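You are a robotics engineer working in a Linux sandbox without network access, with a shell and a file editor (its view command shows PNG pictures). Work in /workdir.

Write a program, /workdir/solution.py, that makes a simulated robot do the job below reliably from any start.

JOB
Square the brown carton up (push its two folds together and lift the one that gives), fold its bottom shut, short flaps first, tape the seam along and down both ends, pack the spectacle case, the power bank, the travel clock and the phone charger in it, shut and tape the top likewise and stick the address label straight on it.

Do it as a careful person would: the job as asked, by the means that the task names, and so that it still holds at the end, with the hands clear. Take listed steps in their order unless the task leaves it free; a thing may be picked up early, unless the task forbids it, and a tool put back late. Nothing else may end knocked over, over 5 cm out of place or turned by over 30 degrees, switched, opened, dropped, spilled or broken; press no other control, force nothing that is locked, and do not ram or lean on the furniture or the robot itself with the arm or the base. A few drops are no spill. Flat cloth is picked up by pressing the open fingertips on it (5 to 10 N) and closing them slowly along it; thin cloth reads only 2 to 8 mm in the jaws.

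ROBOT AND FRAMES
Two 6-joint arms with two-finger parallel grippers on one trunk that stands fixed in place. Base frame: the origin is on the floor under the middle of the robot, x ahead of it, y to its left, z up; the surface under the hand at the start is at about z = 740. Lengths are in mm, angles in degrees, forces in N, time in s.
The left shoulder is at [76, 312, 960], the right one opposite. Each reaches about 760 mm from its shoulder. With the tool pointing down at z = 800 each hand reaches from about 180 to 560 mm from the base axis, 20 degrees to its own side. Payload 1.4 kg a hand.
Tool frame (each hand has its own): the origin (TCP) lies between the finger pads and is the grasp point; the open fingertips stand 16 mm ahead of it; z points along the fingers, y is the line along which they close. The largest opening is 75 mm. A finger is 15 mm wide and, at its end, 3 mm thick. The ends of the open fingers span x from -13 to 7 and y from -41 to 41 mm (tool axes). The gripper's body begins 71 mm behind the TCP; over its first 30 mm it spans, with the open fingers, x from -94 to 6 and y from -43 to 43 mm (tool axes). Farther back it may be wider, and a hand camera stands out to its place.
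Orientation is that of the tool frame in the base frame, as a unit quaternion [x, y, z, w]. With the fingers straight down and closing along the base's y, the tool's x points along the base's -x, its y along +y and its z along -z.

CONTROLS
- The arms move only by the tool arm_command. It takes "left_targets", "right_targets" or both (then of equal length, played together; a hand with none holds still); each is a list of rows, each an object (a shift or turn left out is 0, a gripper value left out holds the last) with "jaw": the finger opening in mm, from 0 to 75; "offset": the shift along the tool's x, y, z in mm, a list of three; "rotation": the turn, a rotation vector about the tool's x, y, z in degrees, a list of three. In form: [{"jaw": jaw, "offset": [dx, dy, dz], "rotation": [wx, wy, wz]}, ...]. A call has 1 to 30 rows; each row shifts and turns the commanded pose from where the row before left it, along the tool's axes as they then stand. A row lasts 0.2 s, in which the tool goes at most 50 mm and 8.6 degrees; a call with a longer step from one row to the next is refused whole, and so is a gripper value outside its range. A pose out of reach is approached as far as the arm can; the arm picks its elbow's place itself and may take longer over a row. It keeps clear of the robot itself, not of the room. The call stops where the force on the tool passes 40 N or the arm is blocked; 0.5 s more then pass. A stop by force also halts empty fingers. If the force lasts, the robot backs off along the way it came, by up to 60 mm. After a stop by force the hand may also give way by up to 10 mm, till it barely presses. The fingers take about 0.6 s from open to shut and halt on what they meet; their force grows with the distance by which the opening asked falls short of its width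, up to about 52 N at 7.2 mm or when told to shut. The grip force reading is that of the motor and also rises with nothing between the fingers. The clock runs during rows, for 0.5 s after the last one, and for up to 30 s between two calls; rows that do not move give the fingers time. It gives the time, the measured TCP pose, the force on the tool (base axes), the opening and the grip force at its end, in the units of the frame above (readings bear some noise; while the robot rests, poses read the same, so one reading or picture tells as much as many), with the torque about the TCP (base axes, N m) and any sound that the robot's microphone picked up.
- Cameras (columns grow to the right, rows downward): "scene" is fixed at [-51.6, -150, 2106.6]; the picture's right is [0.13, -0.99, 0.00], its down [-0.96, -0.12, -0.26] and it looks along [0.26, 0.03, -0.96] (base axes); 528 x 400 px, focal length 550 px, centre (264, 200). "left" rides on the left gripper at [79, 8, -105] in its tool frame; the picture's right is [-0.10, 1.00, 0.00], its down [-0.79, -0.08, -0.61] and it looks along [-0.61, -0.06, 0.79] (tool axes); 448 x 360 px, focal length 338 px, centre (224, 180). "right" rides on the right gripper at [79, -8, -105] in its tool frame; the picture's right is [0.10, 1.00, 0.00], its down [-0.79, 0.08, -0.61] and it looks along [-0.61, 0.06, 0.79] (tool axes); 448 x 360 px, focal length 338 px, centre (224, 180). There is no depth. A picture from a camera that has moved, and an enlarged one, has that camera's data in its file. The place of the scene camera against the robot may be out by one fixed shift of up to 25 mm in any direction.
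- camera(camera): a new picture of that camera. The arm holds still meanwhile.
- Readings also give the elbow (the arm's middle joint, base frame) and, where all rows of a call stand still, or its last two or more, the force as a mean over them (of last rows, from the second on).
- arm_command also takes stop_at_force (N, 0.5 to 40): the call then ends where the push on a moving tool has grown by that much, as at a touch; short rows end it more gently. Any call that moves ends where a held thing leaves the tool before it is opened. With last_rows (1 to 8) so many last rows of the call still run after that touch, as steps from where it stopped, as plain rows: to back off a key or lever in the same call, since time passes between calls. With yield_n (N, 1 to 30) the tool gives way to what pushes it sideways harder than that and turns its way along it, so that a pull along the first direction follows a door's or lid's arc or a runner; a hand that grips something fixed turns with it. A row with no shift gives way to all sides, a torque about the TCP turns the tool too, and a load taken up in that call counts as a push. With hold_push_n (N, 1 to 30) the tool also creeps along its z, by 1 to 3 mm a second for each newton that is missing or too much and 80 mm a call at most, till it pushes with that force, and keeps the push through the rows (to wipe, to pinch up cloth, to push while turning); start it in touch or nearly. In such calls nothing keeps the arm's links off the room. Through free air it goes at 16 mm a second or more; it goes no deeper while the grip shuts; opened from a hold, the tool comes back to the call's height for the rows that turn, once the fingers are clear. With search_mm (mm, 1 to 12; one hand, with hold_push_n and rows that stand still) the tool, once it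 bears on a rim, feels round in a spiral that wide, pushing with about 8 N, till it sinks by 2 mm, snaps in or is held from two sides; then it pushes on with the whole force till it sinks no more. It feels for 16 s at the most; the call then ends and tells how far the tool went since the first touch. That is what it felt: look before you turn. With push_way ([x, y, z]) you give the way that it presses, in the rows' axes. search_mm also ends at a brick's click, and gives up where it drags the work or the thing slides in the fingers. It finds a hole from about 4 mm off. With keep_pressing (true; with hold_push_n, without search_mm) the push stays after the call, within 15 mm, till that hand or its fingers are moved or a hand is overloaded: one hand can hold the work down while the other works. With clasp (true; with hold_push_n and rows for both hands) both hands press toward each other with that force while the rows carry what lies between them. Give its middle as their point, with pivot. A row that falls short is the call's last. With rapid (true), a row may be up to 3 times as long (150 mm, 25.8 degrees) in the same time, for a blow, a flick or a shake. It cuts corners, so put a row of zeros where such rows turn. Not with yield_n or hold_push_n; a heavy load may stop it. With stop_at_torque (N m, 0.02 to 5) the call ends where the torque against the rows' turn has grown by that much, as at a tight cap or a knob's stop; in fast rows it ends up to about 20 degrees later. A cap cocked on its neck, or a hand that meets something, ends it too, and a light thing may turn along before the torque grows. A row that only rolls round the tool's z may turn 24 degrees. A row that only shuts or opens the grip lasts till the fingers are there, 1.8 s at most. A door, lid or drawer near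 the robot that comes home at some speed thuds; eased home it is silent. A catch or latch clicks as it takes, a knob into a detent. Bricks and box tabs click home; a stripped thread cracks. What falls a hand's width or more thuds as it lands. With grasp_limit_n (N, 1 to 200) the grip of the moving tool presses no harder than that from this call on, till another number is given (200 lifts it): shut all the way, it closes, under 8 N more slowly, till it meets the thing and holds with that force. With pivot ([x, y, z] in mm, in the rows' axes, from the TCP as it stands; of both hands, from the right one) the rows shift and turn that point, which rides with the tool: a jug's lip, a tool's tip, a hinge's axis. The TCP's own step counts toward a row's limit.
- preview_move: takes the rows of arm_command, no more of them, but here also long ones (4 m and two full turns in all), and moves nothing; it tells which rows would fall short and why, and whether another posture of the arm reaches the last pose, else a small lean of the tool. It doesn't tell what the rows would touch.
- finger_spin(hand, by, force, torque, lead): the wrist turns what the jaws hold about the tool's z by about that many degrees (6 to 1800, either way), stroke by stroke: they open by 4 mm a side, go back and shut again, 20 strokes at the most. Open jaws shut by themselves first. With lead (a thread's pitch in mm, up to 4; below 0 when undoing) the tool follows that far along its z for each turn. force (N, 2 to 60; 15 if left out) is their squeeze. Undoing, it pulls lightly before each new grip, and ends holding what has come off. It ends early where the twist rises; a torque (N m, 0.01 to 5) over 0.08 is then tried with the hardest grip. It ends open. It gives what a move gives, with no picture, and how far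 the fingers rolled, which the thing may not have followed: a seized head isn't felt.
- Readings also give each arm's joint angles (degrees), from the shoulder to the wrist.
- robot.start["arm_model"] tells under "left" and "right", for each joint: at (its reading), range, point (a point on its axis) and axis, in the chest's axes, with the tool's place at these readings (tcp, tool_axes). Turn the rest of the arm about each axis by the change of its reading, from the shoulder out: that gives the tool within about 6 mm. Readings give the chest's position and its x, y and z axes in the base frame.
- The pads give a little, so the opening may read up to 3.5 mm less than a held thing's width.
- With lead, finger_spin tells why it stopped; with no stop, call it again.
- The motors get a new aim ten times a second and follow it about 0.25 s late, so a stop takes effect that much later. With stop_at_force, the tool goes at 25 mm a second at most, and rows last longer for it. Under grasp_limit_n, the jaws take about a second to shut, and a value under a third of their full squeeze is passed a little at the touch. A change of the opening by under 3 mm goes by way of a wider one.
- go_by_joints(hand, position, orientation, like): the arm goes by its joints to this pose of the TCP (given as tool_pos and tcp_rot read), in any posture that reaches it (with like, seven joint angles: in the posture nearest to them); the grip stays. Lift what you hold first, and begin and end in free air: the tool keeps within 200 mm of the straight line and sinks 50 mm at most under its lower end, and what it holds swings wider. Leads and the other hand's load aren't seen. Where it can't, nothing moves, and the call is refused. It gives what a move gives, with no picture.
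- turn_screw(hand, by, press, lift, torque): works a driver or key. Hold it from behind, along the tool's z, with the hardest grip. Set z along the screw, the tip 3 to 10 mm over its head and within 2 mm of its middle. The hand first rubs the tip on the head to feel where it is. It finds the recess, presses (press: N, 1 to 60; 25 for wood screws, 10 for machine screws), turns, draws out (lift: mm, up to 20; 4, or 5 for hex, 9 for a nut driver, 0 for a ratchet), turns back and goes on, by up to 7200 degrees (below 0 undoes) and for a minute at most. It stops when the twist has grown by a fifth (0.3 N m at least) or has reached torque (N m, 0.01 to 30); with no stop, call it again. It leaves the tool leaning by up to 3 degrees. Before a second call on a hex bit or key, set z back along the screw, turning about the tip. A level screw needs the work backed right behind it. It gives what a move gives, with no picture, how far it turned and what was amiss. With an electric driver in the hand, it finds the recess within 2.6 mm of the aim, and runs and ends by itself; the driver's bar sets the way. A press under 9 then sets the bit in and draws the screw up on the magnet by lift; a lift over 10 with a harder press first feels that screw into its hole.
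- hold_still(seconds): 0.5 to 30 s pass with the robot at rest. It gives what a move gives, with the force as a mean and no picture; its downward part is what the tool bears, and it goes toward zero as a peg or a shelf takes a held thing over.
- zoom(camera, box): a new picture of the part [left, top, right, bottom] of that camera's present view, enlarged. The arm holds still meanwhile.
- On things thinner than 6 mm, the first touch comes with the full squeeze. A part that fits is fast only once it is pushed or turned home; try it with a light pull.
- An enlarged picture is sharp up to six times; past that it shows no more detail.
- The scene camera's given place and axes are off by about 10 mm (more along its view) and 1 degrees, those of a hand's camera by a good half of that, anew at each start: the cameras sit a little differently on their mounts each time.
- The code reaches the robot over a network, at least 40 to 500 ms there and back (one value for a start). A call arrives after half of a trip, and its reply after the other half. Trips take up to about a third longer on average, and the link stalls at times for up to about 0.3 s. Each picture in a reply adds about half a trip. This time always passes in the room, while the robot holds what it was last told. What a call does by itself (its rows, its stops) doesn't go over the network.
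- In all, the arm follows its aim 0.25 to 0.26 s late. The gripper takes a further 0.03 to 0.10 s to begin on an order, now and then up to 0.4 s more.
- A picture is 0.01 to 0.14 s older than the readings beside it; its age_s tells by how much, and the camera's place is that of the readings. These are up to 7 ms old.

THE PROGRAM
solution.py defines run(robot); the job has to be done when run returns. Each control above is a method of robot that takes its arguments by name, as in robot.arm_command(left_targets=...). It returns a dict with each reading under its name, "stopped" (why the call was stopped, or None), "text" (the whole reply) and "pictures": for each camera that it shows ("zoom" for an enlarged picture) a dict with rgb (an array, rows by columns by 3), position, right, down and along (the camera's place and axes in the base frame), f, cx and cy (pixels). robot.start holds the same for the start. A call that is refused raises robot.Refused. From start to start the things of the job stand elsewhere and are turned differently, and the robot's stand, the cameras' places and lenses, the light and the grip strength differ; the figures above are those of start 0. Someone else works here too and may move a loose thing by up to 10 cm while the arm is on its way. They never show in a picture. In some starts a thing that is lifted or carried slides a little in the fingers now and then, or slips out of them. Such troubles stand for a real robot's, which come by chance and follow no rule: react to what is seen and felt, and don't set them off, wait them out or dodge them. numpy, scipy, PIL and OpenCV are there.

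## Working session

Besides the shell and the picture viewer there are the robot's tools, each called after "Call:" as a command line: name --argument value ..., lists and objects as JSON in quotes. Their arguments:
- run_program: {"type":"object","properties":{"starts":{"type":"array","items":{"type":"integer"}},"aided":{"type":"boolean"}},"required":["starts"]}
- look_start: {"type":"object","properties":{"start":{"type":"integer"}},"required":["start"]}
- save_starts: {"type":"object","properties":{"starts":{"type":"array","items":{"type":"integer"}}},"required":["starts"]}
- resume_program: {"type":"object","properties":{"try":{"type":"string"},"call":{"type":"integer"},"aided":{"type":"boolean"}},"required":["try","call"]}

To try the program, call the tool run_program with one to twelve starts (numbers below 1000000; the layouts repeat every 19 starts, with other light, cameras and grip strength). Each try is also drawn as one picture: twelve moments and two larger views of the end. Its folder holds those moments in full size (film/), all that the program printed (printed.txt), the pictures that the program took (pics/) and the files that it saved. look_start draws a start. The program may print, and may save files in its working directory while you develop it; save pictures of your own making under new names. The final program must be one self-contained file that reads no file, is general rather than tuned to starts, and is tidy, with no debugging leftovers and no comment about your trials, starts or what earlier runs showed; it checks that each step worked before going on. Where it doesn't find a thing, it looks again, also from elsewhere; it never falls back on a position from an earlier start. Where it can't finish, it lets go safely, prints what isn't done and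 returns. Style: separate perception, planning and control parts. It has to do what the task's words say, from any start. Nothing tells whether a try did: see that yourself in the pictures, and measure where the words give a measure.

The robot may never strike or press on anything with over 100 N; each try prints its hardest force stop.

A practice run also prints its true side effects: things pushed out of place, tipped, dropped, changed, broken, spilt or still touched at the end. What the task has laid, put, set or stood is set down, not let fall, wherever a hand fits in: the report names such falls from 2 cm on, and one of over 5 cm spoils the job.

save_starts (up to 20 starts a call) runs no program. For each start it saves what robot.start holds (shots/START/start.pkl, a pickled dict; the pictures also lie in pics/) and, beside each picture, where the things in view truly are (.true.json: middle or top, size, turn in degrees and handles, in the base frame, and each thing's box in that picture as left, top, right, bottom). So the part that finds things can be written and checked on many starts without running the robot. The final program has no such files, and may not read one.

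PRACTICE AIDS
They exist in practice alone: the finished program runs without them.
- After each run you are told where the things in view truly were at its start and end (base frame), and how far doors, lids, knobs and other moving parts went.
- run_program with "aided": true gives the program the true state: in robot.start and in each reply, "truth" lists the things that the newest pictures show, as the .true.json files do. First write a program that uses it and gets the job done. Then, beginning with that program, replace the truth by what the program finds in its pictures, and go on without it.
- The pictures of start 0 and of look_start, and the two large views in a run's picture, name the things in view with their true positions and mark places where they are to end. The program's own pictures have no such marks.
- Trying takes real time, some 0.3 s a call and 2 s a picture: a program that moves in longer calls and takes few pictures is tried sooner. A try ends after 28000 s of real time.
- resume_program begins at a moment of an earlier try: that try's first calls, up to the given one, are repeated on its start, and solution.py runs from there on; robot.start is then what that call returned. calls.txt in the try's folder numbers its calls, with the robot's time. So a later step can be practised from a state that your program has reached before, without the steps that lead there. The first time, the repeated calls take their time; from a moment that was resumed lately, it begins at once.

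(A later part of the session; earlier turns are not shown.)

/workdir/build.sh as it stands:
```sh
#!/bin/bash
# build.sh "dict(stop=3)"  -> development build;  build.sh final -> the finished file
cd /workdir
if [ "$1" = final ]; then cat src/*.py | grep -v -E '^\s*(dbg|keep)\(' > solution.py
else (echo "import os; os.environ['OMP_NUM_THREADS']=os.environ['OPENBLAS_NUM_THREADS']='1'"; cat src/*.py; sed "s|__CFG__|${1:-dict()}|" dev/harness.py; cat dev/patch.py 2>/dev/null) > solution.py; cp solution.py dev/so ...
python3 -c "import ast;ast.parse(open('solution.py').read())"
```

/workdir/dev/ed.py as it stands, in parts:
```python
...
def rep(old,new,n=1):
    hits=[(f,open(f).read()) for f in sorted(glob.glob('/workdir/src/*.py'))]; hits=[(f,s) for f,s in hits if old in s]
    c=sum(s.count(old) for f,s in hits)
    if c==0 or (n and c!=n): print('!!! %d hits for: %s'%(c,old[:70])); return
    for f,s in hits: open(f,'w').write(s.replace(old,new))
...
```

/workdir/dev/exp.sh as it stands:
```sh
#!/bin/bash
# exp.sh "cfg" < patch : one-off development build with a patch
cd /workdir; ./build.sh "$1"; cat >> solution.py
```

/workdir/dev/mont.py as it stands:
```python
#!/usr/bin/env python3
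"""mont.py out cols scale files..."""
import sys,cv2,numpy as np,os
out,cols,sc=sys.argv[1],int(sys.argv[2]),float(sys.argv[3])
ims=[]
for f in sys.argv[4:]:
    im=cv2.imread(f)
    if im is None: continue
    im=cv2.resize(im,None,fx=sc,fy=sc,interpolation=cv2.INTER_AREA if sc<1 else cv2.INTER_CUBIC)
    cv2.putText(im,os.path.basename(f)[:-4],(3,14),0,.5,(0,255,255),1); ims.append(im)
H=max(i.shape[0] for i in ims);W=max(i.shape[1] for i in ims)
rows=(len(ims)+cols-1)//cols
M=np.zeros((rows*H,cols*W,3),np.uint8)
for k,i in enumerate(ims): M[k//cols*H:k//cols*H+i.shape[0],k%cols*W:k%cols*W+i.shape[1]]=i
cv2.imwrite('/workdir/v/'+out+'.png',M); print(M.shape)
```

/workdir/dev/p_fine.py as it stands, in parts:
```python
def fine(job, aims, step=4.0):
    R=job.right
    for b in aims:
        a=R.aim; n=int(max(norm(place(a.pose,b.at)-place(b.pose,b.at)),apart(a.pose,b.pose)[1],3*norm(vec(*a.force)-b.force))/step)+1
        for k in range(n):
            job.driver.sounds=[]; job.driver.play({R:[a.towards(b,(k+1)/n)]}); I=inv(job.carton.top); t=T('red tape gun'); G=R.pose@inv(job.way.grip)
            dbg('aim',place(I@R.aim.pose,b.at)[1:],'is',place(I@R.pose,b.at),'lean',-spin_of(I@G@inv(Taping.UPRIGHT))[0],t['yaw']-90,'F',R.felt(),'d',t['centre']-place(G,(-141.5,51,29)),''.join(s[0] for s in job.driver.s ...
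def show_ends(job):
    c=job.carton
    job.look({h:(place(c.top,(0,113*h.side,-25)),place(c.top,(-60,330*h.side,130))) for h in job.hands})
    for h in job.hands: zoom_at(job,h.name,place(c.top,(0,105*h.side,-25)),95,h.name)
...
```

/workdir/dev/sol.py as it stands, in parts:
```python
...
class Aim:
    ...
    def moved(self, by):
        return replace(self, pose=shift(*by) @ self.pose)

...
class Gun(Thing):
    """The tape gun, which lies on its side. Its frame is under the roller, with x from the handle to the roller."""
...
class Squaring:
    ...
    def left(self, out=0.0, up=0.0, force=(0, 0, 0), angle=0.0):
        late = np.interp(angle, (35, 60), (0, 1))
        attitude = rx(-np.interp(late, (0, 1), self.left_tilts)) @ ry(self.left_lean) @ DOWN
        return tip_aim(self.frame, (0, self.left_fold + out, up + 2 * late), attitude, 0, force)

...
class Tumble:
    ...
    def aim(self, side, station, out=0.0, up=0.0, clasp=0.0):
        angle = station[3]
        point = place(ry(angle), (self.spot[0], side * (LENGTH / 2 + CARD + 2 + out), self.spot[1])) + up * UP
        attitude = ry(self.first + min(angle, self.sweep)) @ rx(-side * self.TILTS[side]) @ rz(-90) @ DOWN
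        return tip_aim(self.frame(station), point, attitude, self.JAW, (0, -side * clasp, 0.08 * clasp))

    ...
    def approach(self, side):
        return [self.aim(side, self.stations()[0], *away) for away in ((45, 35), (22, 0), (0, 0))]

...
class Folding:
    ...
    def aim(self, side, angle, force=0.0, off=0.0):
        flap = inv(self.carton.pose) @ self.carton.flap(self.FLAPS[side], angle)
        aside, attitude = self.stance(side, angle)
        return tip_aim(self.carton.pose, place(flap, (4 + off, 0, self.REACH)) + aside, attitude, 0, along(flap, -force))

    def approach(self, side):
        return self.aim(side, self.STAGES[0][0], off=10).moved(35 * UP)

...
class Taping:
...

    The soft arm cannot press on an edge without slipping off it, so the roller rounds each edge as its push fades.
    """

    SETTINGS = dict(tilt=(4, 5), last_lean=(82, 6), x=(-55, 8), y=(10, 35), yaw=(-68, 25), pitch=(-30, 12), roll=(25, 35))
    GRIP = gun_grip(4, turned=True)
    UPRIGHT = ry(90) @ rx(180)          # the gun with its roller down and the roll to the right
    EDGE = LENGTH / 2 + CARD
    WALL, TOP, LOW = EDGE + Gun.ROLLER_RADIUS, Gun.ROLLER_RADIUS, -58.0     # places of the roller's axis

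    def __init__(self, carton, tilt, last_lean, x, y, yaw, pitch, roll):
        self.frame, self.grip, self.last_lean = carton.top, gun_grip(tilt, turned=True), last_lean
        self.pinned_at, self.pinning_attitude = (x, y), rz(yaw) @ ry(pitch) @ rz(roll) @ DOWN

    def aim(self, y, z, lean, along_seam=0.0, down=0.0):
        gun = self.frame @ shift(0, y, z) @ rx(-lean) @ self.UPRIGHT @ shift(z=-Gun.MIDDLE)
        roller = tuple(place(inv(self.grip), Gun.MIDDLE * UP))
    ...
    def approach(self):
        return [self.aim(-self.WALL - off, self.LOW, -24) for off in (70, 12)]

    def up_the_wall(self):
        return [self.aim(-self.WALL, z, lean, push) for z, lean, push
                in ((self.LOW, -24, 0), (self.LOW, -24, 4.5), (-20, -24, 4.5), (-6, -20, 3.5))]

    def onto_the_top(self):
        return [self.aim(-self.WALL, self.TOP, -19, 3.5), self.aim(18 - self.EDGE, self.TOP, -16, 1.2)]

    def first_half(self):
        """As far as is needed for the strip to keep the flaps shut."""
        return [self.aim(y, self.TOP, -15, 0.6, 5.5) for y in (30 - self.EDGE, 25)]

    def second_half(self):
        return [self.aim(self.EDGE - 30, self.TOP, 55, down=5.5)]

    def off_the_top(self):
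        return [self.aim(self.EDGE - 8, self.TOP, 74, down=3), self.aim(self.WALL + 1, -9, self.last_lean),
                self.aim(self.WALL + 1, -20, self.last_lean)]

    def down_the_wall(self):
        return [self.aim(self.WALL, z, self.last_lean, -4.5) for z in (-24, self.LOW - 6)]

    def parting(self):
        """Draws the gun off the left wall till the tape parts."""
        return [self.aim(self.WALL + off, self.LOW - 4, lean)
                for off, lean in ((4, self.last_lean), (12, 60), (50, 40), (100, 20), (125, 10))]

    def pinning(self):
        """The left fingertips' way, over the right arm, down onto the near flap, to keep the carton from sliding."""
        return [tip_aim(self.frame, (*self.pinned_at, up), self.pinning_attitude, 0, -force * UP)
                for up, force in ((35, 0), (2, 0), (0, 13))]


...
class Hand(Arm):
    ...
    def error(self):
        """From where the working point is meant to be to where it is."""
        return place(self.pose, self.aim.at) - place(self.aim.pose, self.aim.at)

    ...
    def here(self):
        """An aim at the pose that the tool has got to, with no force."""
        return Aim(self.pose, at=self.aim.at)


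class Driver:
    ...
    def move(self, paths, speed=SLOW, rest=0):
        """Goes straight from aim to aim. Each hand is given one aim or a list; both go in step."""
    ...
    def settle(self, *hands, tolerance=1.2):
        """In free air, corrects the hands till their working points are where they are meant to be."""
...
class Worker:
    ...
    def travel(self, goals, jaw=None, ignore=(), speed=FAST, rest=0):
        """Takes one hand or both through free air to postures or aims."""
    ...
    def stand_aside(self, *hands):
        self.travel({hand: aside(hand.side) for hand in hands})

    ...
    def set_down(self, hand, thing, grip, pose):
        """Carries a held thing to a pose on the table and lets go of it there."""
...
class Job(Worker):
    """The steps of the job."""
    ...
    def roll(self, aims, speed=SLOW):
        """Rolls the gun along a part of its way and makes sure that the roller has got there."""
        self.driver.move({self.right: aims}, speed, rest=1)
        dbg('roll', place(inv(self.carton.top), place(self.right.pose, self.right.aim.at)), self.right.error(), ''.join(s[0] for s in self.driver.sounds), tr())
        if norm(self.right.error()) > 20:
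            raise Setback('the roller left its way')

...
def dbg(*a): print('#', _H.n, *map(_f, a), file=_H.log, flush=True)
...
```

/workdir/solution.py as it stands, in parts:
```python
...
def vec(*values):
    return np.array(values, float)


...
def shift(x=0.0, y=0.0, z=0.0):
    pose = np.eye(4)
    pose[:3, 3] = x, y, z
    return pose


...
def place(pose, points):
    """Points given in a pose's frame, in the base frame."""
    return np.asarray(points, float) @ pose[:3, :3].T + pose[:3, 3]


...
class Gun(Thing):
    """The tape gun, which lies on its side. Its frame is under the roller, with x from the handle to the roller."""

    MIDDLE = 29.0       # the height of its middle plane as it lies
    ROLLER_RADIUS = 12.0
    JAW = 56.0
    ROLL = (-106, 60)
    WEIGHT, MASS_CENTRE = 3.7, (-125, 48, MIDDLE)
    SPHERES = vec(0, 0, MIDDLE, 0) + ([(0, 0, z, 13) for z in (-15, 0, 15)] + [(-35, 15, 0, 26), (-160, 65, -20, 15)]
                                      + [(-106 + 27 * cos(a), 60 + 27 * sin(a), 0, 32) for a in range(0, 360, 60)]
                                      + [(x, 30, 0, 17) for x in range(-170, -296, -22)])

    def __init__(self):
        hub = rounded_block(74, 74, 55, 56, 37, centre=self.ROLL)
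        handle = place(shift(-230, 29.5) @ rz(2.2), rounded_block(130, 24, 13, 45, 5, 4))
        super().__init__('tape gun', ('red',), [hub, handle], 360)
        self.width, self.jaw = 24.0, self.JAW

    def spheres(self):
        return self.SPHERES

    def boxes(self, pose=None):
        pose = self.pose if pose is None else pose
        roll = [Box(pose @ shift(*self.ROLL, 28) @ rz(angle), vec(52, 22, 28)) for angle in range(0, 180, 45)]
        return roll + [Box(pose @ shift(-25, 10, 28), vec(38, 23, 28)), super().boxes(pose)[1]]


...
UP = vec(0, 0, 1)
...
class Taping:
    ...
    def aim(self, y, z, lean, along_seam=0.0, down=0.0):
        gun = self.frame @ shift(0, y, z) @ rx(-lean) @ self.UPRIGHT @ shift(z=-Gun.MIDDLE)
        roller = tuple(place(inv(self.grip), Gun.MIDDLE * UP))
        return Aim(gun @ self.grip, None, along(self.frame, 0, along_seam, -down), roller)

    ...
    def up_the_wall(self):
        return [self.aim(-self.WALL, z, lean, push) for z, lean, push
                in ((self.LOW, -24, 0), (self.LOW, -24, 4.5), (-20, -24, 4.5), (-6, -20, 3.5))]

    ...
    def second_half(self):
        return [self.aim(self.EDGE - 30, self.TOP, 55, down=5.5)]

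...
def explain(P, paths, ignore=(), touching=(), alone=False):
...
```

View /workdir/runs/087_start9/z_a.png

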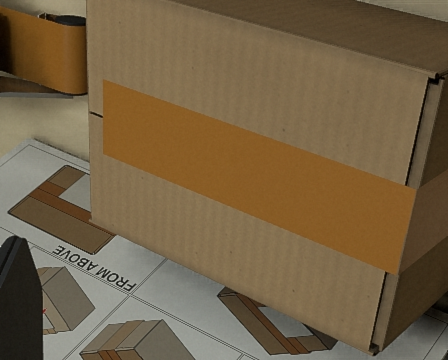

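```bash
cd /workdir && for r in 084 086; do echo == $r; grep '^#' runs/${r}_start9/log.txt | grep aim | cut -d' ' -f2- | sed 's/  */ /g' | sed 's/ d \[.*\]//' | cut -c1-120 | head -56; done
```

```text
== 084
469 aim [-133.4 -58. ] is [ 3.2 -136.2 -54.1] lean -23.3 -10.0 F [-2.5 -1.5 3.2] 
470 aim [-129.4 -58. ] is [ 1.2 -130.8 -56. ] lean -23.6 -9.0 F [-0.4 -0.3 0.9] 
471 aim [-125.4 -58. ] is [ 2.2 -127.1 -55.7] lean -23.5 -9.0 F [-1.3 -0.8 1.8] 
472 aim [-125.4 -58. ] is [ 0. -122.6 -55.9] lean -24.3 -8.0 F [-3.3 -0.9 3.5] 
473 aim [-125.4 -58. ] is [ -0.1 -122.3 -55.1] lean -24.4 -8.0 F [-3.5 0.4 3.7] 
474 aim [-125.4 -58. ] is [ -0.1 -122.1 -54.8] lean -24.4 -8.0 F [-3. 2.2 3.2] r
475 aim [-125.4 -53.2] is [ -1.1 -122. -52.3] lean -24.6 -7.0 F [-3.1 2.2 3.2] 
476 aim [-125.4 -48.5] is [ -2.1 -122. -48.4] lean -24.5 -7.0 F [-2.7 2.4 3. ] 
477 aim [-125.4 -43.7] is [ -3.3 -121.3 -45.3] lean -24.6 -7.0 F [-2.7 2.4 3. ] sr
478 aim [-125.4 -39. ] is [ -3. -121.4 -40.1] lean -24.5 -7.0 F [-2.4 2.6 2.7] 
479 aim [-125.4 -34.2] is [ -3.4 -121.2 -35.9] lean -24.6 -7.0 F [-2.2 2.7 2.5] 
480 aim [-125.4 -29.5] is [ -3.5 -121.2 -31.5] lean -24.6 -6.0 F [-2. 2.9 2.3] r
481 aim [-125.4 -24.7] is [ -3.9 -121.4 -27.2] lean -24.5 -6.0 F [-1.8 3. 2.2] 
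482 aim [-125.4 -20. ] is [ -3.8 -121.6 -21.8] lean -24.5 -6.0 F [-1.9 2.9 2.4] 
483 aim [-125.4 -15.3] is [ -4.6 -121. -17.8] lean -23.2 -6.0 F [-0.3 3.6 0.7] 
484 aim [-125.4 -10.7] is [ -5.7 -120.8 -13.7] lean -21.8 -6.0 F [-0.8 2.8 1.8] 
485 aim [-125.4 -6. ] is [ -5.4 -121.6 -9.6] lean -20.4 -7.0 F [0.3 3.3 0.1] 
486 aim [-125.4 -1.5] is [ -5.4 -121. -4.5] lean -20.4 -7.0 F [0. 3. 0.6] 
487 aim [-125.4 3. ] is [ -5.6 -121.1 -1.3] lean -20.1 -7.0 F [-1. 2.5 1.5] 
488 aim [-125.4 7.5] is [ -2.9 -112.7 11.1] lean -21.3 -8.0 F [-1.5 1.4 1.1] 
489 aim [-125.4 12. ] is [ -7.4 -102.2 16.4] lean -22.3 -5.0 F [-2.6 -0.3 2.1] 
490 aim [-121.1 12. ] is [-11. -92.8 16.1] lean -22.5 -3.0 F [-0.8 -0.2 0.6] 
491 aim [-116.8 12. ] is [-10.9 -89.1 16. ] lean -22.2 -3.0 F [-1.8 -1.4 2.1] 
492 aim [-112.5 12. ] is [-10. -87.1 15.7] lean -21.5 -4.0 F [ 0.1 -0.3 -0. ] 
493 aim [-108.3 12. ] is [ -8.6 -86.4 15.3] lean -20.5 -5.0 F [-0.2 -0.4 0.4] 
494 aim [-104. 12.] is [ -6.2 -84.8 15.9] lean -19.7 -7.0 F [-0.5 -0.5 0.5] 
495 aim [-99.7 12. ] is [ -4.2 -82.9 15.4] lean -18.9 -8.0 F [-1.4 -1. 1.3] 
496 aim [-95.4 12. ] is [ -3.6 -81.7 14.7] lean -18.0 -10.0 F [-1.7 -1.1 1.7] 
497 aim [-92.4 12. ] is [ -2.3 -80.7 15. ] lean -17.6 -11.0 F [-2.6 -1.5 1.3] 
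498 aim [-89.4 12. ] is [ -1. -80. 15.7] lean -17.2 -11.0 F [-1.3 -0.8 -1.5] r
499 aim [-86.4 12. ] is [ -0.3 -78.4 16.3] lean -16.7 -12.0 F [-1. -0.5 -3.2] 
500 aim [-83.4 12. ] is [ 0. -77.6 15.9] lean -16.0 -13.0 F [-2.1 -0.9 -3.2] 
== 086
469 aim [-133.4 -58. ] is [ 3.2 -136.2 -54.1] lean -23.3 -10.0 F [-2.5 -1.5 3.2] 
470 aim [-129.4 -58. ] is [ 0.3 -129.9 -56.4] lean -23.7 -9.0 F [-0.9 -0.7 1.6] 
471 aim [-125.4 -58. ] is [ 1.3 -126.2 -56.1] lean -23.6 -9.0 F [-1.8 -1.2 2.5] 
472 aim [-125.4 -58. ] is [ -0.5 -122.7 -55.8] lean -24.1 -8.0 F [-3. -0.7 3.3] r
473 aim [-125.4 -58. ] is [ -0.5 -122.9 -55.6] lean -24.2 -8.0 F [-3.2 0.7 3.5] 
474 aim [-125.4 -58. ] is [ -0.4 -122.3 -55.2] lean -24.3 -8.0 F [-2.8 2.4 3. ] 
475 aim [-125.4 -53.2] is [ -2. -121.5 -52.8] lean -24.5 -7.0 F [-3.3 2. 3.6] 
476 aim [-125.4 -48.5] is [ -2.8 -121.5 -49.1] lean -24.5 -7.0 F [-2.9 2.3 3.3] 
477 aim [-125.4 -43.7] is [ -2.7 -121.5 -44.4] lean -24.5 -7.0 F [-2.6 2.5 2.9] sr
478 aim [-125.4 -39. ] is [ -3.4 -121.6 -40.6] lean -24.5 -7.0 F [-2.3 2.7 2.8] 
479 aim [-125.4 -34.2] is [ -3.4 -121.6 -36.1] lean -24.5 -7.0 F [-2.1 2.8 2.5] 
480 aim [-125.4 -29.5] is [ -3.4 -121.3 -31.1] lean -24.5 -6.0 F [-2.5 2.6 3. ] r
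481 aim [-125.4 -24.7] is [ -3.9 -121. -27.1] lean -24.5 -6.0 F [-2.4 2.6 2.8] 
482 aim [-125.4 -20. ] is [ -3.6 -121.6 -22.5] lean -24.4 -6.0 F [-2.1 2.9 2.6] 
483 aim [-125.4 -15.3] is [ -4.9 -121.3 -17.4] lean -23.2 -6.0 F [ 0.8 4.1 -0.1] 
484 aim [-125.4 -10.7] is [ -5.6 -121.2 -13.7] lean -21.9 -7.0 F [-1.1 2.8 1.8] 
485 aim [-125.4 -6. ] is [ -6.1 -121.3 -8.7] lean -20.5 -6.0 F [0.9 3.4 0.2] 
486 aim [-125.4 -1.5] is [ -6. -121.1 -4.9] lean -20.4 -6.0 F [0.3 3.1 0.6] 
487 aim [-125.4 3. ] is [ -6. -120.9 0.1] lean -20.2 -7.0 F [0.6 3.3 0.1] 
488 aim [-125.4 7.5] is [ -3.1 -113.4 10.4] lean -21.0 -8.0 F [-2.6 0.9 2.3] 
489 aim [-125.4 12. ] is [ -7.5 -102.1 16.1] lean -22.7 -5.0 F [-2.4 -0.3 1.9] 
490 aim [-121.1 12. ] is [-11.6 -91.9 16.3] lean -22.8 -2.0 F [-1.5 -1. 1.7] 
491 aim [-116.8 12. ] is [-11.2 -89.6 16. ] lean -22.2 -3.0 F [ 0.6 0.2 -0.5] 
492 aim [-112.5 12. ] is [-10.7 -87.9 15.8] lean -21.3 -3.0 F [-0.2 -0.4 0.8] 
493 aim [-108.3 12. ] is [ -8. -87. 15.7] lean -20.3 -5.0 F [-0.8 -0.7 1.2] 
494 aim [-104. 12.] is [ -5.8 -84.4 15.8] lean -19.8 -7.0 F [-1.4 -1.1 1.4] 
495 aim [-99.7 12. ] is [ -4.5 -83.5 15.4] lean -18.8 -8.0 F [-1.2 -0.9 1.3] 
496 aim [-95.4 12. ] is [ -3.1 -83.2 15.1] lean -17.7 -10.0 F [-1.2 -0.7 1.2] 
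497 aim [-92.4 12. ] is [ -1.7 -81.8 14.9] lean -17.3 -11.0 F [-2.4 -1.2 1.1] sr
498 aim [-89.4 12. ] is [ -1. -80. 15.] lean -17.2 -12.0 F [-1.5 -0.8 -1.4] 
499 aim [-86.4 12. ] is [ 0.3 -79.1 15.7] lean -16.5 -13.0 F [-1.2 -0.5 -3.1] 
500 aim [-83.4 12. ] is [ 0.3 -78. 16.3] lean -15.9 -13.0 F [ 0.2 0.2 -5.6] 
```

```bash
cd /workdir && for r in 084 085 086; do echo == $r; grep '^#' runs/${r}_start9/log.txt | grep -E 'aim|roll' | cut -d' ' -f2- | sed 's/  */ /g' | sed 's/ d \[.*\]//' | grep -E ' [sr]+( |$)' | cut -c1-150 ; done; echo; grep -h roll runs/075_start9/log.txt runs/083_start9/log.txt | cut -c1-150; grep heard runs/083_start9/log.txt | cut -c1-200
```

```text
== 084
474 aim [-125.4 -58. ] is [ -0.1 -122.1 -54.8] lean -24.4 -8.0 F [-3. 2.2 3.2] r
477 aim [-125.4 -43.7] is [ -3.3 -121.3 -45.3] lean -24.6 -7.0 F [-2.7 2.4 3. ] sr
480 aim [-125.4 -29.5] is [ -3.5 -121.2 -31.5] lean -24.6 -6.0 F [-2. 2.9 2.3] r
498 aim [-89.4 12. ] is [ -1. -80. 15.7] lean -17.2 -11.0 F [-1.3 -0.8 -1.5] r
== 085
474 aim [-125.4 -58. ] is [ -0.3 -121.9 -54.7] lean -24.4 -9.0 F [-3.9 1.6 4.1] r
477 aim [-125.4 -43.7] is [ -2.4 -121.3 -44.7] lean -24.5 -7.0 F [-2.6 2.6 2.5] sr
480 aim [-125.4 -29.5] is [ -3. -121.1 -31.3] lean -24.5 -7.0 F [-2.6 2.6 2.7] r
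497 aim [-92.4 12. ] is [ -2.4 -81.2 15.7] lean -17.7 -10.0 F [-0.2 -0.3 -1.2] r
503 roll [ 4.6 29.4 15.4] [4.6 4.4 3.4] rr bbf:90? btf:90 bw:90 carton 476,-127,792 y-90 t90 fbf:90? ftf:90 lbf:90? ltf:90 lw:90 rbf:90? rtf:90 rw:90
507 roll [-0.9 81.4 6.3] [-0.9 -2. -5.7] rrrrr bbf:90? btf:90 bw:90 carton 476,-127,792 y-90 t90 fbf:90? ftf:90 lbf:90? ltf:90 lw:90 rbf:90? rtf:90 rw
508 roll [ -3.9 126.8 -22.1] [-3.9 0.4 -2.1] rrrrr bbf:90? btf:90 bw:90 carton 476,-127,792 y-90 t90 fbf:90? ftf:90 lbf:90? ltf:90 lw:90 rbf:90? rtf:9
511 roll [ -5. 128.5 -65.1] [-5.1 3.1 -1.1] rrrrrrr bbf:90? btf:90 bw:90 carton 476,-127,792 y-90 t90 fbf:90? ftf:90 lbf:90? ltf:90 lw:90 rbf:90? rtf:
== 086
472 aim [-125.4 -58. ] is [ -0.5 -122.7 -55.8] lean -24.1 -8.0 F [-3. -0.7 3.3] r
477 aim [-125.4 -43.7] is [ -2.7 -121.5 -44.4] lean -24.5 -7.0 F [-2.6 2.5 2.9] sr
480 aim [-125.4 -29.5] is [ -3.4 -121.3 -31.1] lean -24.5 -6.0 F [-2.5 2.6 3. ] r
497 aim [-92.4 12. ] is [ -1.7 -81.8 14.9] lean -17.3 -11.0 F [-2.4 -1.2 1.1] sr
503 roll [ 5.6 29.5 15.9] [5.5 4.5 3.9] rr bbf:90? btf:90 bw:90 carton 476,-126,792 y-90 t90? fbf:90? ftf:90 lbf:90? ltf:90 lw:90 rbf:90? rtf:90 rw:90
507 roll [-1.3 82.3 6.2] [-1.2 -1.1 -5.8] rrrrr bbf:90? btf:90 bw:90 carton 476,-126,792 y-90 t90? fbf:90? ftf:90 lbf:90? ltf:90 lw:90 rbf:90? rtf:90 
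508 roll [ -3. 126.9 -19. ] [-3. 0.5 1. ] rrrrr bbf:90? btf:90 bw:90 carton 476,-126,792 y-90 t90? fbf:90? ftf:90 lbf:90? ltf:90 lw:90 rbf:90? rtf:90 
511 roll [ -5.6 127.4 -63.9] [-5.6 2. 0.1] rrrrrrr bbf:90? btf:90 bw:90 carton 476,-126,792 y-90 t90? fbf:90? ftf:90 lbf:90? ltf:90 lw:90 rbf:90? rtf:
515 roll [ 2.3 245. -67. ] [ 2.4 -5.4 -5. ] rrrrrrrs bbf:90? btf:90 bw:90 carton 476,-126,792 y-90 t90? fbf:90? ftf:90 lbf:90? ltf:90 lw:90 rbf:90? rt

# 197 roll [  -4.3 -120.1   -8.3] [-4.3  5.4 -2.3] r bbf:90 bw:89? carton 328,-124,866 y-90 t90 fbf:91 lbf:94 lw:91 rbf:98 rw:91
# 198 roll [ -2.2 -83.3  17. ] [-2.  12.1  5. ] rr bbf:90 bw:89? carton 328,-124,866 y-90 t90 fbf:91 lbf:94 lw:91 rbf:98 rw:91
# 199 roll [ 4.8 27.9 17.7] [4.9 2.8 5.7] rrrrr bbf:90 bw:89? carton 328,-124,866 y-90 t90 fbf:91 lbf:94 lw:91 rbf:98 rw:91
# 203 roll [-1.1 82.   8.1] [-1.1 -1.4 -3.9] rrrrrrrr bbf:90 bw:89? carton 327,-124,866 y-90 t90 fbf:91 lbf:94 lw:91 rbf:98 rw:91
# 204 roll [ -2.8 124.2 -16.4] [-2.9 -2.2  3.6] rrrrrrrr bbf:90 bw:89? carton 327,-129,866 y-90 t90 fbf:91 lbf:94 lw:91 rbf:98 rw:91
# 207 roll [ -8.1 121.5 -60. ] [-8.1 -3.8  4. ] rrrrrrrrrr bbf:90 bw:89? carton 327,-131,866 y-91 t90 fbf:91 lbf:94 lw:91 rbf:98 rw:91
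# 211 roll [  1.5 248.9 -65.7] [ 1.5 -1.5 -3.7] rrrrrrrrrrs bbf:90 bw:89? carton 327,-131,866 y-91 t90 fbf:91 lbf:93 lw:91 rbf:98 rw:91
# 451 taping {tilt=5.6 last_lean=82.5 x=-55.3 y=0.8 yaw=-68.0 pitch=-27.3 roll=16.3} 1.0 r3*J5=172
# 465 roll [  -5.3 -120.5  -10.2] [-5.3  4.9 -4.2] rrrrrrrrrrsrsr bbf:90? btf:90 bw:90 carton 476,-126,792 y-90 t90 fbf:90 ftf:90 lbf:90 ltf:90 lw:90 
# 466 roll [ -3.6 -82.7  14.6] [-3.6 12.7  2.6] rrrrrrrrrrsrsr bbf:90? btf:90 bw:90 carton 476,-127,792 y-90 t90 fbf:90 ftf:90 lbf:90 ltf:90 lw:90 rbf
# 467 roll [ 4.  28.9 14.9] [4.  3.9 2.9] rrrrrrrrrrsrsrsrrr bbf:90? btf:90 bw:90 carton 476,-127,792 y-90 t90 fbf:90 ftf:90 lbf:90 ltf:90 lw:90 rbf:9
# 471 roll [-0.1 82.   6.2] [-0.1 -1.4 -5.8] rrrrrrrrrrsrsrsrrrrrr bbf:90? btf:90 bw:90 carton 476,-127,792 y-90 t90 fbf:90 ftf:90 lbf:90 ltf:90 lw:90
# 472 roll [ -2.6 126.8 -21.6] [-2.6  0.4 -1.6] rrrrrrrrrrsrsrsrrrrrr bbf:90? btf:90 bw:90 carton 476,-127,792 y-90 t90 fbf:90 ftf:90 lbf:90 ltf:90 lw
# 475 roll [ -5.1 127.7 -64.2] [-5.1  2.2 -0.2] rrrrrrrrrrsrsrsrrrrrrrr bbf:90? btf:90 bw:90 carton 476,-127,792 y-90 t90 fbf:90? ftf:90 lbf:90 ltf:90
# 479 roll [  2.7 248.9 -67.4] [ 2.7 -1.5 -5.4] rrrrrrrrrrsrsrsrrrrrrrrs bbf:90? btf:90 bw:90 carton 476,-127,792 y-90 t90 fbf:90 ftf:90 lbf:90 ltf:90
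# 494 label -1 {pitch=27.0 skew=0.0 roll=0.0 y=0.0} 0.0 
# 494 label 1 {pitch=25.0 skew=13.4 roll=-0.0 y=-7.8} 6.5 l12J6=-113
465 arm r[399,-340,1014] w22 bbf:90? btf:90 bw:90 carton 476,-126,792 y-90 t90 fbf:90 ftf:90 lbf:90 ltf:90 lw:90 rbf:90 rtf:90 rw:90? !! heard: rip, snap, rip
467 arm r[401,-177,1044] w22 bbf:90? btf:90 bw:90 carton 476,-127,792 y-90 t90 fbf:90 ftf:90 lbf:90 ltf:90 lw:90 rbf:90 rtf:90 rw:90? !! heard: snap, rip, rip, rip
471 arm r[394,101,996] w22 bbf:90? btf:90 bw:90 carton 476,-127,792 y-90 t90 fbf:90 ftf:90 lbf:90 ltf:90 lw:90 rbf:90? rtf:90 rw:90? !! heard: rip, rip, rip
475 arm r[391,194,848] w22 bbf:90? btf:90 bw:90 carton 476,-127,792 y-90 t90 fbf:90? ftf:90 lbf:90 ltf:90 lw:90 rbf:90 rtf:90 rw:90 !! heard: rip, rip
479 arm r[400,130,988] w22 bbf:90? btf:90 bw:90 carton 476,-127,792 y-90 t90 fbf:90 ftf:90 lbf:90 ltf:90 lw:90 rbf:90? rtf:90 rw:90? !! heard: snap
```

```bash
cd /workdir && cat dev/ed.py && python3 - <<'EOF'
import sys; sys.path.insert(0,'dev')
from ed import *
rep('55', "WALL, TOP, LOW = EDGE + Gun.ROLLER_RADIUS, Gun.ROLLER_RADIUS, -58.0 ", "WALL, TOP, LOW = EDGE + Gun.ROLLER_RADIUS, Gun.ROLLER_RADIUS, -46.0 ")
rep('55', """        return [self.aim(-self.WALL - off, self.LOW, -24) for off in (70, 12)]""", """        return [self.aim(-self.WALL - off, self.LOW, -28) for off in (70, 12)]""")
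rep('55', """in ((self.LOW, -24, 0), (self.LOW, -24, 4.5), (-20, -24, 4.5), (-6, -20, 3.5))]""", """in ((self.LOW, -28, 0), (self.LOW, -28, 4.5), (-12, -28, 4.5), (-3, -28, 3), (0, -26, 0.5))]""")
rep('55', """[self.aim(-self.WALL, self.TOP, -19, 3.5), self.aim(18 - self.EDGE, self.TOP, -16, 1.2)]""", """[self.aim(2 - self.WALL, self.TOP + 3, -20), self.aim(9 - self.EDGE, self.TOP + 6, -15)]""")
rep('55', """return [self.aim(y, self.TOP, -15, 0.6, 5.5) for y in (30 - self.EDGE, 25)]""", """return [self.aim(y, self.TOP, -15, 0.6, 5.5) for y in (14 - self.EDGE, 25)]""")
rep('55', """        return [self.aim(self.EDGE - 8, self.TOP, 74, down=3), self.aim(self.WALL + 1, -9, self.last_lean),
                self.aim(self.WALL + 1, -20, self.last_lean)]""", """        return [self.aim(self.EDGE - 8, self.TOP, 60, down=3), self.aim(self.EDGE - 2, self.TOP, 76),
                self.aim(self.WALL + 1, -5, self.last_lean), self.aim(self.WALL + 1, -15, self.last_lean)]""")
rep('55', "for z in (-24, self.LOW - 6)]", "for z in (-18, self.LOW - 8)]")
EOF
(cat dev/p_fine.py; cat <<'EOF'
def patch(job):
    def go():
        way=job.way; R=job.right; left=job.left; move=job.driver.move
        move({R:way.approach()[1]}); job.driver.settle(R,tolerance=1.5)
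        fine(job,way.up_the_wall()+way.onto_the_top()); job.driver.settle(R,tolerance=2); dbg('settled',R.error())
        fine(job,way.first_half(),5)
        (over, *pinning), (easing, *parting) = way.pinning(), way.parting()
        move({left: [left.here(), left.here().moved((0, 25, 35))]}); job.stand_aside(left)
        fine(job,way.second_half()+way.off_the_top())
        job.travel({left: over}, 0); move({left: pinning})
        fine(job,way.down_the_wall()+[easing])
        move({left: [left.here(), over]}); job.stand_aside(left); job.roll(parting)
        job.set_down(R,job.gun,way.grip,job.gun.pose); show_ends(job)
    Job.steps=lambda s:[('tape',go)]
EOF
) | dev/exp.sh "dict(state='/workdir/states/tape1.pkl')"
```

```text
import glob,sys
def rep(old,new,n=1):
    hits=[(f,open(f).read()) for f in sorted(glob.glob('/workdir/src/*.py'))]; hits=[(f,s) for f,s in hits if old in s]
    c=sum(s.count(old) for f,s in hits)
    if c==0 or (n and c!=n): print('!!! %d hits for: %s'%(c,old[:70])); return
    for f,s in hits: open(f,'w').write(s.replace(old,new))
def fn(name,new):
    """replace a whole def/class (found by its first words) by new text"""
    import re
    for f in sorted(glob.glob('/workdir/src/*.py')):
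        L=open(f).read().split('\n')
        for i,l in enumerate(L):
            if re.match(r'\s*(def|class) '+re.escape(name)+r'\b',l):
                ind=len(l)-len(l.lstrip()); j=i+1
                while j<len(L) and (not L[j].strip() or len(L[j])-len(L[j].lstrip())>ind): j+=1
                while not L[j-1].strip(): j-=1
                open(f,'w').write('\n'.join(L[:i]+(new.strip('\n').split('\n') if new else [])+L[j+(0 if new else 1+(ind==0)):])); return
    print('!!! no',name)
!!! 17 hits for: 55
!!! 17 hits for: 55
!!! 17 hits for: 55
!!! 17 hits for: 55
!!! 17 hits for: 55
!!! 17 hits for: 55
!!! 17 hits for: 55
```

Call:
resume_program --try "084_start9" --call 468 --aided true

```text
start 9: the program ran to its end; ended at 1227 s after 145 calls; force stops 0; side effects: none; picture: runs/088_start9/film.png
truly, at the start (base frame, mm): spectacle case middle [219.0, 194.0, 757.0], turned 149.0 degrees; brown carton inside top [295.0, -145.0, 818.0], turned -90.0 degrees; power bank middle [363.0, 45.0, 751.0], turned 102.0 degrees; travel clock middle [380.0, 220.0, 753.0], turned 115.0 degrees; phone charger middle [497.0, 243.0, 754.0], turned 21.0 degrees; address label middle [510.0, 120.0, 815.0], turned -90.0 degrees; brown carton left bottom flap middle [255.0, -110.0, 748.0], turned to 0.0 degrees (shut 90.0, open 0.0); brown carton left wall middle [340.0, -110.0, 748.0], turned to 2.0 degrees (shut 90.0, open 0.0); brown carton front bottom flap middle [251.0, -145.0, 742.0], turned to 0.0 degrees (shut 90.0, open 0.0); brown carton left top flap middle [425.0, -110.0, 748.0], turned to 0.0 degrees (shut 90.0, open 0.0); brown carton back wall middle [340.0, -295.0, 751.0], turned to 178.0 degrees (shut 90.0, open 0.0);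 brown carton back bottom flap middle [251.0, -295.0, 751.0], turned to 0.0 degrees (shut 90.0, open 0.0); brown carton front top flap middle [429.0, -145.0, 742.0], turned to 0.0 degrees (shut 90.0, open 0.0); brown carton back top flap middle [429.0, -295.0, 751.0], turned to 0.0 degrees (shut 90.0, open 0.0); carton leaflet middle [569.0, -210.0, 883.0], turned -90.0 degrees; label feeder middle [536.0, 120.0, 777.0], turned -90.0 degrees
truly, at the end (base frame, mm): brown carton middle [477.0, -128.0, 792.0], turned -90.0 degrees; address label middle [510.0, 120.0, 815.0], turned -90.0 degrees; brown carton right wall middle [399.0, -239.0, 792.0], turned to 90.1 degrees (shut 90.0, open 0.0); brown carton right top flap middle [400.0, -201.0, 839.0], turned to 89.9 degrees (shut 90.0, open 0.0); brown carton left top flap middle [400.0, -54.0, 839.0], turned to 89.9 degrees (shut 90.0, open 0.0); brown carton left wall middle [400.0, -16.0, 792.0], turned to 90.1 degrees (shut 90.0, open 0.0); brown carton right bottom flap middle [400.0, -201.0, 745.0], turned to 89.7 degrees (shut 90.0, open 0.0); brown carton back top flap middle [361.0, -127.0, 843.0], turned to 90.2 degrees (shut 90.0, open 0.0); brown carton back wall middle [323.0, -127.0, 792.0], turned to 89.9 degrees (shut 90.0, open 0.0); brown carton front top flap middle [438.0, -128.0, 843.0], turned to 90.1 degrees (shut 90.0, open 0.0); label feeder middle [536.0, 120.0, 777.0], turned -90.0 degrees; carton leaflet middle [569.0, -210.0, 883.0], turned -90.0 degrees; red tape gun middle [385.0, -601.0, 769.0], turned 19.0 degrees
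truly, parts that move: brown carton left bottom flap turns from 90 (shut) to 0 (open) degrees: 0 at the start, 0 to 89.7 on the way, 89.7 at the end; brown carton left wall turns from 90 (shut) to 0 (open) degrees: 2 at the start, 2 to 90.1 on the way, 90.1 at the end; brown carton front bottom flap turns from 90 (shut) to 0 (open) degrees: 0 at the start, 0 to 0 on the way, 0 at the end; brown carton left top flap turns from 90 (shut) to 0 (open) degrees: 0 at the start, 0 to 90.1 on the way, 89.9 at the end; brown carton back wall turns from 90 (shut) to 0 (open) degrees: 178 at the start, 89.9 to 178 on the way, 89.9 at the end; brown carton back bottom flap turns from 90 (shut) to 0 (open) degrees: 0 at the start, 0 to 0 on the way, 0 at the end; brown carton front top flap turns from 90 (shut) to 0 (open) degrees: 0 at the start, 0 to 90.3 on the way, 90.1 at the end; brown carton back top flap turns from 90 (shut) to 0 (open) degrees: 0 at the start, 0 to 90.3 on the way, 90.2 at the end
1@613 real 186 cpu 3
```

```bash
cd /workdir && grep '^#' runs/088_start9/log.txt | grep -E 'aim|roll|settled' | cut -d' ' -f2- | sed 's/  */ /g' | sed 's/ d \[.*\]//' | grep -E ' [sr]+( |$)|settled' | cut -c1-130; grep -n "LOW" src/55_movements.py | cut -c1-140; python3 dev/mont.py a 2 1 runs/088_start9/z_left.png runs/088_start9/z_right.png
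```

```text
478 aim [-125.4 -58. ] is [ 1.3 -122. -54.6] lean -24.4 -9.0 F [-3.8 1.8 3.9] r
481 aim [-125.4 -46.6] is [ -1.5 -121.9 -46.9] lean -24.5 -7.0 F [-3.8 1.8 4.2] sr
485 aim [-125.4 -31.4] is [ -2.9 -121.1 -32.7] lean -24.5 -7.0 F [-3.9 1.6 4.5] r
496 aim [-125.4 8.4] is [ -3.2 -112. 11.8] lean -20.9 -8.0 F [-4. -0. 4.2] r
508 settled [ 1.9 -2.4 2.6]
513 aim [-78.5 12. ] is [ 4.8 -88.1 15.3] lean -13.6 -21.0 F [-2.2 -0.4 -3.7] r
517 aim [-58.8 12. ] is [ 6.8 -66.4 16.2] lean -13.8 -21.0 F [-1.3 0.3 -4.9] r
520 aim [-44. 12.] is [ 7.3 -47.8 15.5] lean -14.4 -19.0 F [-2.3 -0.2 -3.9] r
523 aim [-29.2 12. ] is [ 7.1 -32.4 15.7] lean -14.6 -19.0 F [-2.9 -0.3 -3.4] r
527 aim [-9.5 12. ] is [ 5.3 -11.8 15.6] lean -14.8 -18.0 F [-0.6 0.6 -5.5] r
530 aim [ 5.3 12. ] is [ 5. 5. 16.] lean -15.2 -16.0 F [-1.2 0.2 -4.8] r
534 aim [25. 12.] is [ 4.3 26.3 15.5] lean -15.4 -16.0 F [-1.7 -0.1 -4.2] r
540 aim [38. 12.] is [ 2.2 41.5 13.4] lean -0.1 -121.0 F [-0.8 0.3 -5. ] r
548 aim [63.9 12. ] is [-1.5 61.1 9.2] lean 32.3 -176.0 F [-0.2 0.7 -3.3] r
553 aim [80.2 12. ] is [-2.4 77.6 6.7] lean 51.7 -178.0 F [-0.4 2.3 -1.6] r
575 aim [125.9 -22. ] is [ -4.6 127.3 -23.7] lean 81.8 -179.0 F [ 0.2 -1.3 0.6] r
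581 aim [125.4 -38.5] is [ -4.2 128. -36.1] lean 82.6 -178.0 F [ 0.1 -3.5 0.2] r
587 aim [125.4 -60.4] is [ -5.5 127.1 -56.9] lean 83.0 -178.0 F [ 0.2 -3.4 0.3] r
595 roll [ 2. 243.6 -68.1] [ 2.1 -6.8 -6.1] s bbf:90? btf:90 bw:90 carton 476,-126,792 y-90 t90? fbf:90? ftf:90 lbf:90? ltf:90 lw:
185:    WALL, TOP, LOW = EDGE + Gun.ROLLER_RADIUS, Gun.ROLLER_RADIUS, -58.0     # places of the roller's axis
197:        return [self.aim(-self.WALL - off, self.LOW, -24) for off in (70, 12)]
201:                in ((self.LOW, -24, 0), (self.LOW, -24, 4.5), (-20, -24, 4.5), (-6, -20, 3.5))]
218:        return [self.aim(self.WALL, z, self.last_lean, -4.5) for z in (-24, self.LOW - 6)]
222:        return [self.aim(self.WALL + off, self.LOW - 4, lean)
(360, 896, 3)
```

View /workdir/v/a.png

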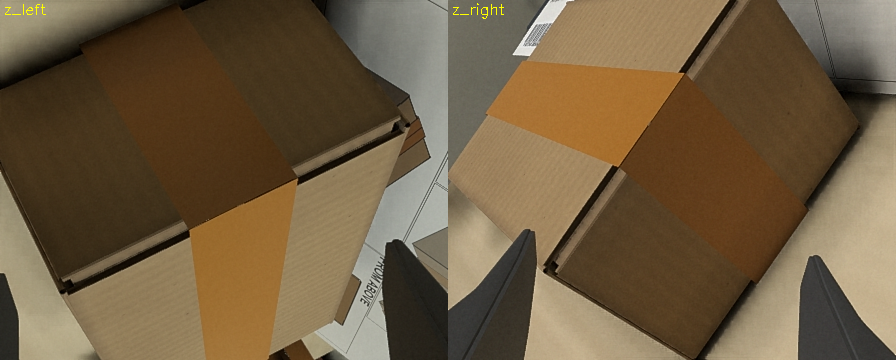

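```bash
cd /workdir && python3 - <<'EOF'
import sys; sys.path.insert(0,'dev')
from ed import *
rep("WALL, TOP, LOW = EDGE + Gun.ROLLER_RADIUS, Gun.ROLLER_RADIUS, -58.0 ", "WALL, TOP, LOW = EDGE + Gun.ROLLER_RADIUS, Gun.ROLLER_RADIUS, -50.0 ")
rep("""        return [self.aim(-self.WALL - off, self.LOW, -24) for off in (70, 12)]""", """        return [self.aim(-self.WALL - off, self.LOW, -35) for off in (70, 12)]""")
rep("""        return [self.aim(-self.WALL, z, lean, push) for z, lean, push
                in ((self.LOW, -24, 0), (self.LOW, -24, 4.5), (-20, -24, 4.5), (-6, -20, 3.5))]""",
"""        return [self.aim(-self.WALL, z, -35, push)
                for z, push in ((self.LOW, 0), (self.LOW, 4.5), (-15, 4.5), (-5, 3), (-2, 0.5))]""")
rep("""[self.aim(-self.WALL, self.TOP, -19, 3.5), self.aim(18 - self.EDGE, self.TOP, -16, 1.2)]""", """[self.aim(2 - self.WALL, self.TOP + 2, -22), self.aim(9 - self.EDGE, self.TOP + 6, -12)]""")
rep("""return [self.aim(y, self.TOP, -15, 0.6, 5.5) for y in (30 - self.EDGE, 25)]""", """return [self.aim(y, self.TOP, lean, 0.6, 5.5) for y, lean in ((15 - self.EDGE, -12), (25, -15))]""")
rep("self.aim(self.EDGE - 30, self.TOP, 55, down=5.5)","self.aim(self.EDGE - 22, self.TOP, 50, down=5.5)")
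rep("""        return [self.aim(self.EDGE - 8, self.TOP, 74, down=3), self.aim(self.WALL + 1, -9, self.last_lean),
                self.aim(self.WALL + 1, -20, self.last_lean)]""", """        return [self.aim(self.EDGE - 6, self.TOP, 55, down=3), self.aim(self.EDGE - 1, self.TOP, 76),
                self.aim(self.WALL + 1, -5, self.last_lean), self.aim(self.WALL + 1, -16, self.last_lean)]""")
rep("for z in (-24, self.LOW - 6)]", "for z in (-19, self.LOW - 10)]")
rep("self.aim(self.WALL + off, self.LOW - 4, lean)","self.aim(self.WALL + off, self.LOW - 10, lean)")
rep("""self.UPRIGHT @ shift(z=-Gun.MIDDLE)
        roller = tuple(place(inv(self.grip), Gun.MIDDLE * UP))""","""self.UPRIGHT @ shift(*-Gun.ROLLER)
        roller = tuple(place(inv(self.grip), Gun.ROLLER))""")
rep("    ROLLER_RADIUS = 12.0","    ROLLER, ROLLER_RADIUS = vec(1, 4, MIDDLE), 12.0")
EOF
cat > dev/p_tape.py <<'EOF'
def patch(job):
    def go():
        way=job.way; R=job.right; left=job.left; move=job.driver.move
        dbg('strain',explain(job.planner,{R:way.approach()+way.up_the_wall()+way.onto_the_top()},touching=('carton',)))
        move({R:way.approach()[1]}); job.driver.settle(R,tolerance=1.5)
        fine(job,way.up_the_wall()+way.onto_the_top()); job.driver.settle(R,tolerance=2); dbg('settled',R.error())
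        fine(job,way.first_half()[:1],4); job.roll(way.first_half()[1:])
        (over, *pinning), (easing, *parting) = way.pinning(), way.parting()
        move({left: [left.here(), left.here().moved((0, 25, 35))]}); job.stand_aside(left)
        fine(job,way.second_half()+way.off_the_top())
        job.travel({left: over}, 0); move({left: pinning})
        fine(job,way.down_the_wall()+[easing])
        move({left: [left.here(), over]}); job.stand_aside(left); job.roll(parting)
        job.set_down(R,job.gun,way.grip,job.gun.pose); show_ends(job)
    Job.steps=lambda s:[('tape',go)]
EOF
cat dev/p_fine.py dev/p_tape.py | dev/exp.sh "dict(state='/workdir/states/tape1.pkl')"; grep -c -- "-35" solution.py
```

```text
3
```

Call:
resume_program --try "084_start9" --call 468 --aided true

```text
start 9: the program ran to its end; ended at 1213 s after 125 calls; force stops 0; side effects: none; picture: runs/089_start9/film.png
truly, at the start (base frame, mm): spectacle case middle [219.0, 194.0, 757.0], turned 149.0 degrees; brown carton inside top [295.0, -145.0, 818.0], turned -90.0 degrees; power bank middle [363.0, 45.0, 751.0], turned 102.0 degrees; travel clock middle [380.0, 220.0, 753.0], turned 115.0 degrees; phone charger middle [497.0, 243.0, 754.0], turned 21.0 degrees; address label middle [510.0, 120.0, 815.0], turned -90.0 degrees; brown carton left bottom flap middle [255.0, -110.0, 748.0], turned to 0.0 degrees (shut 90.0, open 0.0); brown carton left wall middle [340.0, -110.0, 748.0], turned to 2.0 degrees (shut 90.0, open 0.0); brown carton front bottom flap middle [251.0, -145.0, 742.0], turned to 0.0 degrees (shut 90.0, open 0.0); brown carton left top flap middle [425.0, -110.0, 748.0], turned to 0.0 degrees (shut 90.0, open 0.0); brown carton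 back wall middle [340.0, -295.0, 751.0], turned to 178.0 degrees (shut 90.0, open 0.0); brown carton back bottom flap middle [251.0, -295.0, 751.0], turned to 0.0 degrees (shut 90.0, open 0.0); brown carton front top flap middle [429.0, -145.0, 742.0], turned to 0.0 degrees (shut 90.0, open 0.0); brown carton back top flap middle [429.0, -295.0, 751.0], turned to 0.0 degrees (shut 90.0, open 0.0); carton leaflet middle [569.0, -210.0, 883.0], turned -90.0 degrees; label feeder middle [536.0, 120.0, 777.0], turned -90.0 degrees
truly, at the end (base frame, mm): brown carton middle [476.0, -127.0, 792.0], turned -90.0 degrees; address label middle [510.0, 120.0, 815.0], turned -90.0 degrees; brown carton right wall middle [399.0, -239.0, 792.0], turned to 90.1 degrees (shut 90.0, open 0.0); brown carton right top flap middle [400.0, -200.0, 839.0], turned to 89.9 degrees (shut 90.0, open 0.0); brown carton left wall middle [400.0, -15.0, 792.0], turned to 90.1 degrees (shut 90.0, open 0.0); brown carton left top flap middle [400.0, -53.0, 839.0], turned to 89.9 degrees (shut 90.0, open 0.0); brown carton right bottom flap middle [400.0, -200.0, 745.0], turned to 89.7 degrees (shut 90.0, open 0.0); brown carton back top flap middle [361.0, -126.0, 843.0], turned to 90.2 degrees (shut 90.0, open 0.0); brown carton back wall middle [323.0, -126.0, 792.0], turned to 89.9 degrees (shut 90.0, open 0.0); brown carton front top flap middle [438.0, -127.0, 843.0], turned to 90.2 degrees (shut 90.0, open 0.0); label feeder middle [536.0, 120.0, 777.0], turned -90.0 degrees; carton leaflet middle [569.0, -210.0, 883.0], turned -90.0 degrees; red tape gun middle [385.0, -600.0, 769.0], turned 19.0 degrees
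truly, parts that move: brown carton left bottom flap turns from 90 (shut) to 0 (open) degrees: 0 at the start, 0 to 89.7 on the way, 89.7 at the end; brown carton left wall turns from 90 (shut) to 0 (open) degrees: 2 at the start, 2 to 90.1 on the way, 90.1 at the end; brown carton front bottom flap turns from 90 (shut) to 0 (open) degrees: 0 at the start, 0 to 0 on the way, 0 at the end; brown carton left top flap turns from 90 (shut) to 0 (open) degrees: 0 at the start, 0 to 90 on the way, 89.9 at the end; brown carton back wall turns from 90 (shut) to 0 (open) degrees: 178 at the start, 89.9 to 178 on the way, 89.9 at the end; brown carton back bottom flap turns from 90 (shut) to 0 (open) degrees: 0 at the start, 0 to 0 on the way, 0 at the end; brown carton front top flap turns from 90 (shut) to 0 (open) degrees: 0 at the start, 0 to 90.3 on the way, 90.2 at the end; brown carton back top flap turns from 90 (shut) to 0 (open) degrees: 0 at the start, 0 to 90.3 on the way, 90.2 at the end
1@593 real 170 cpu 3
```

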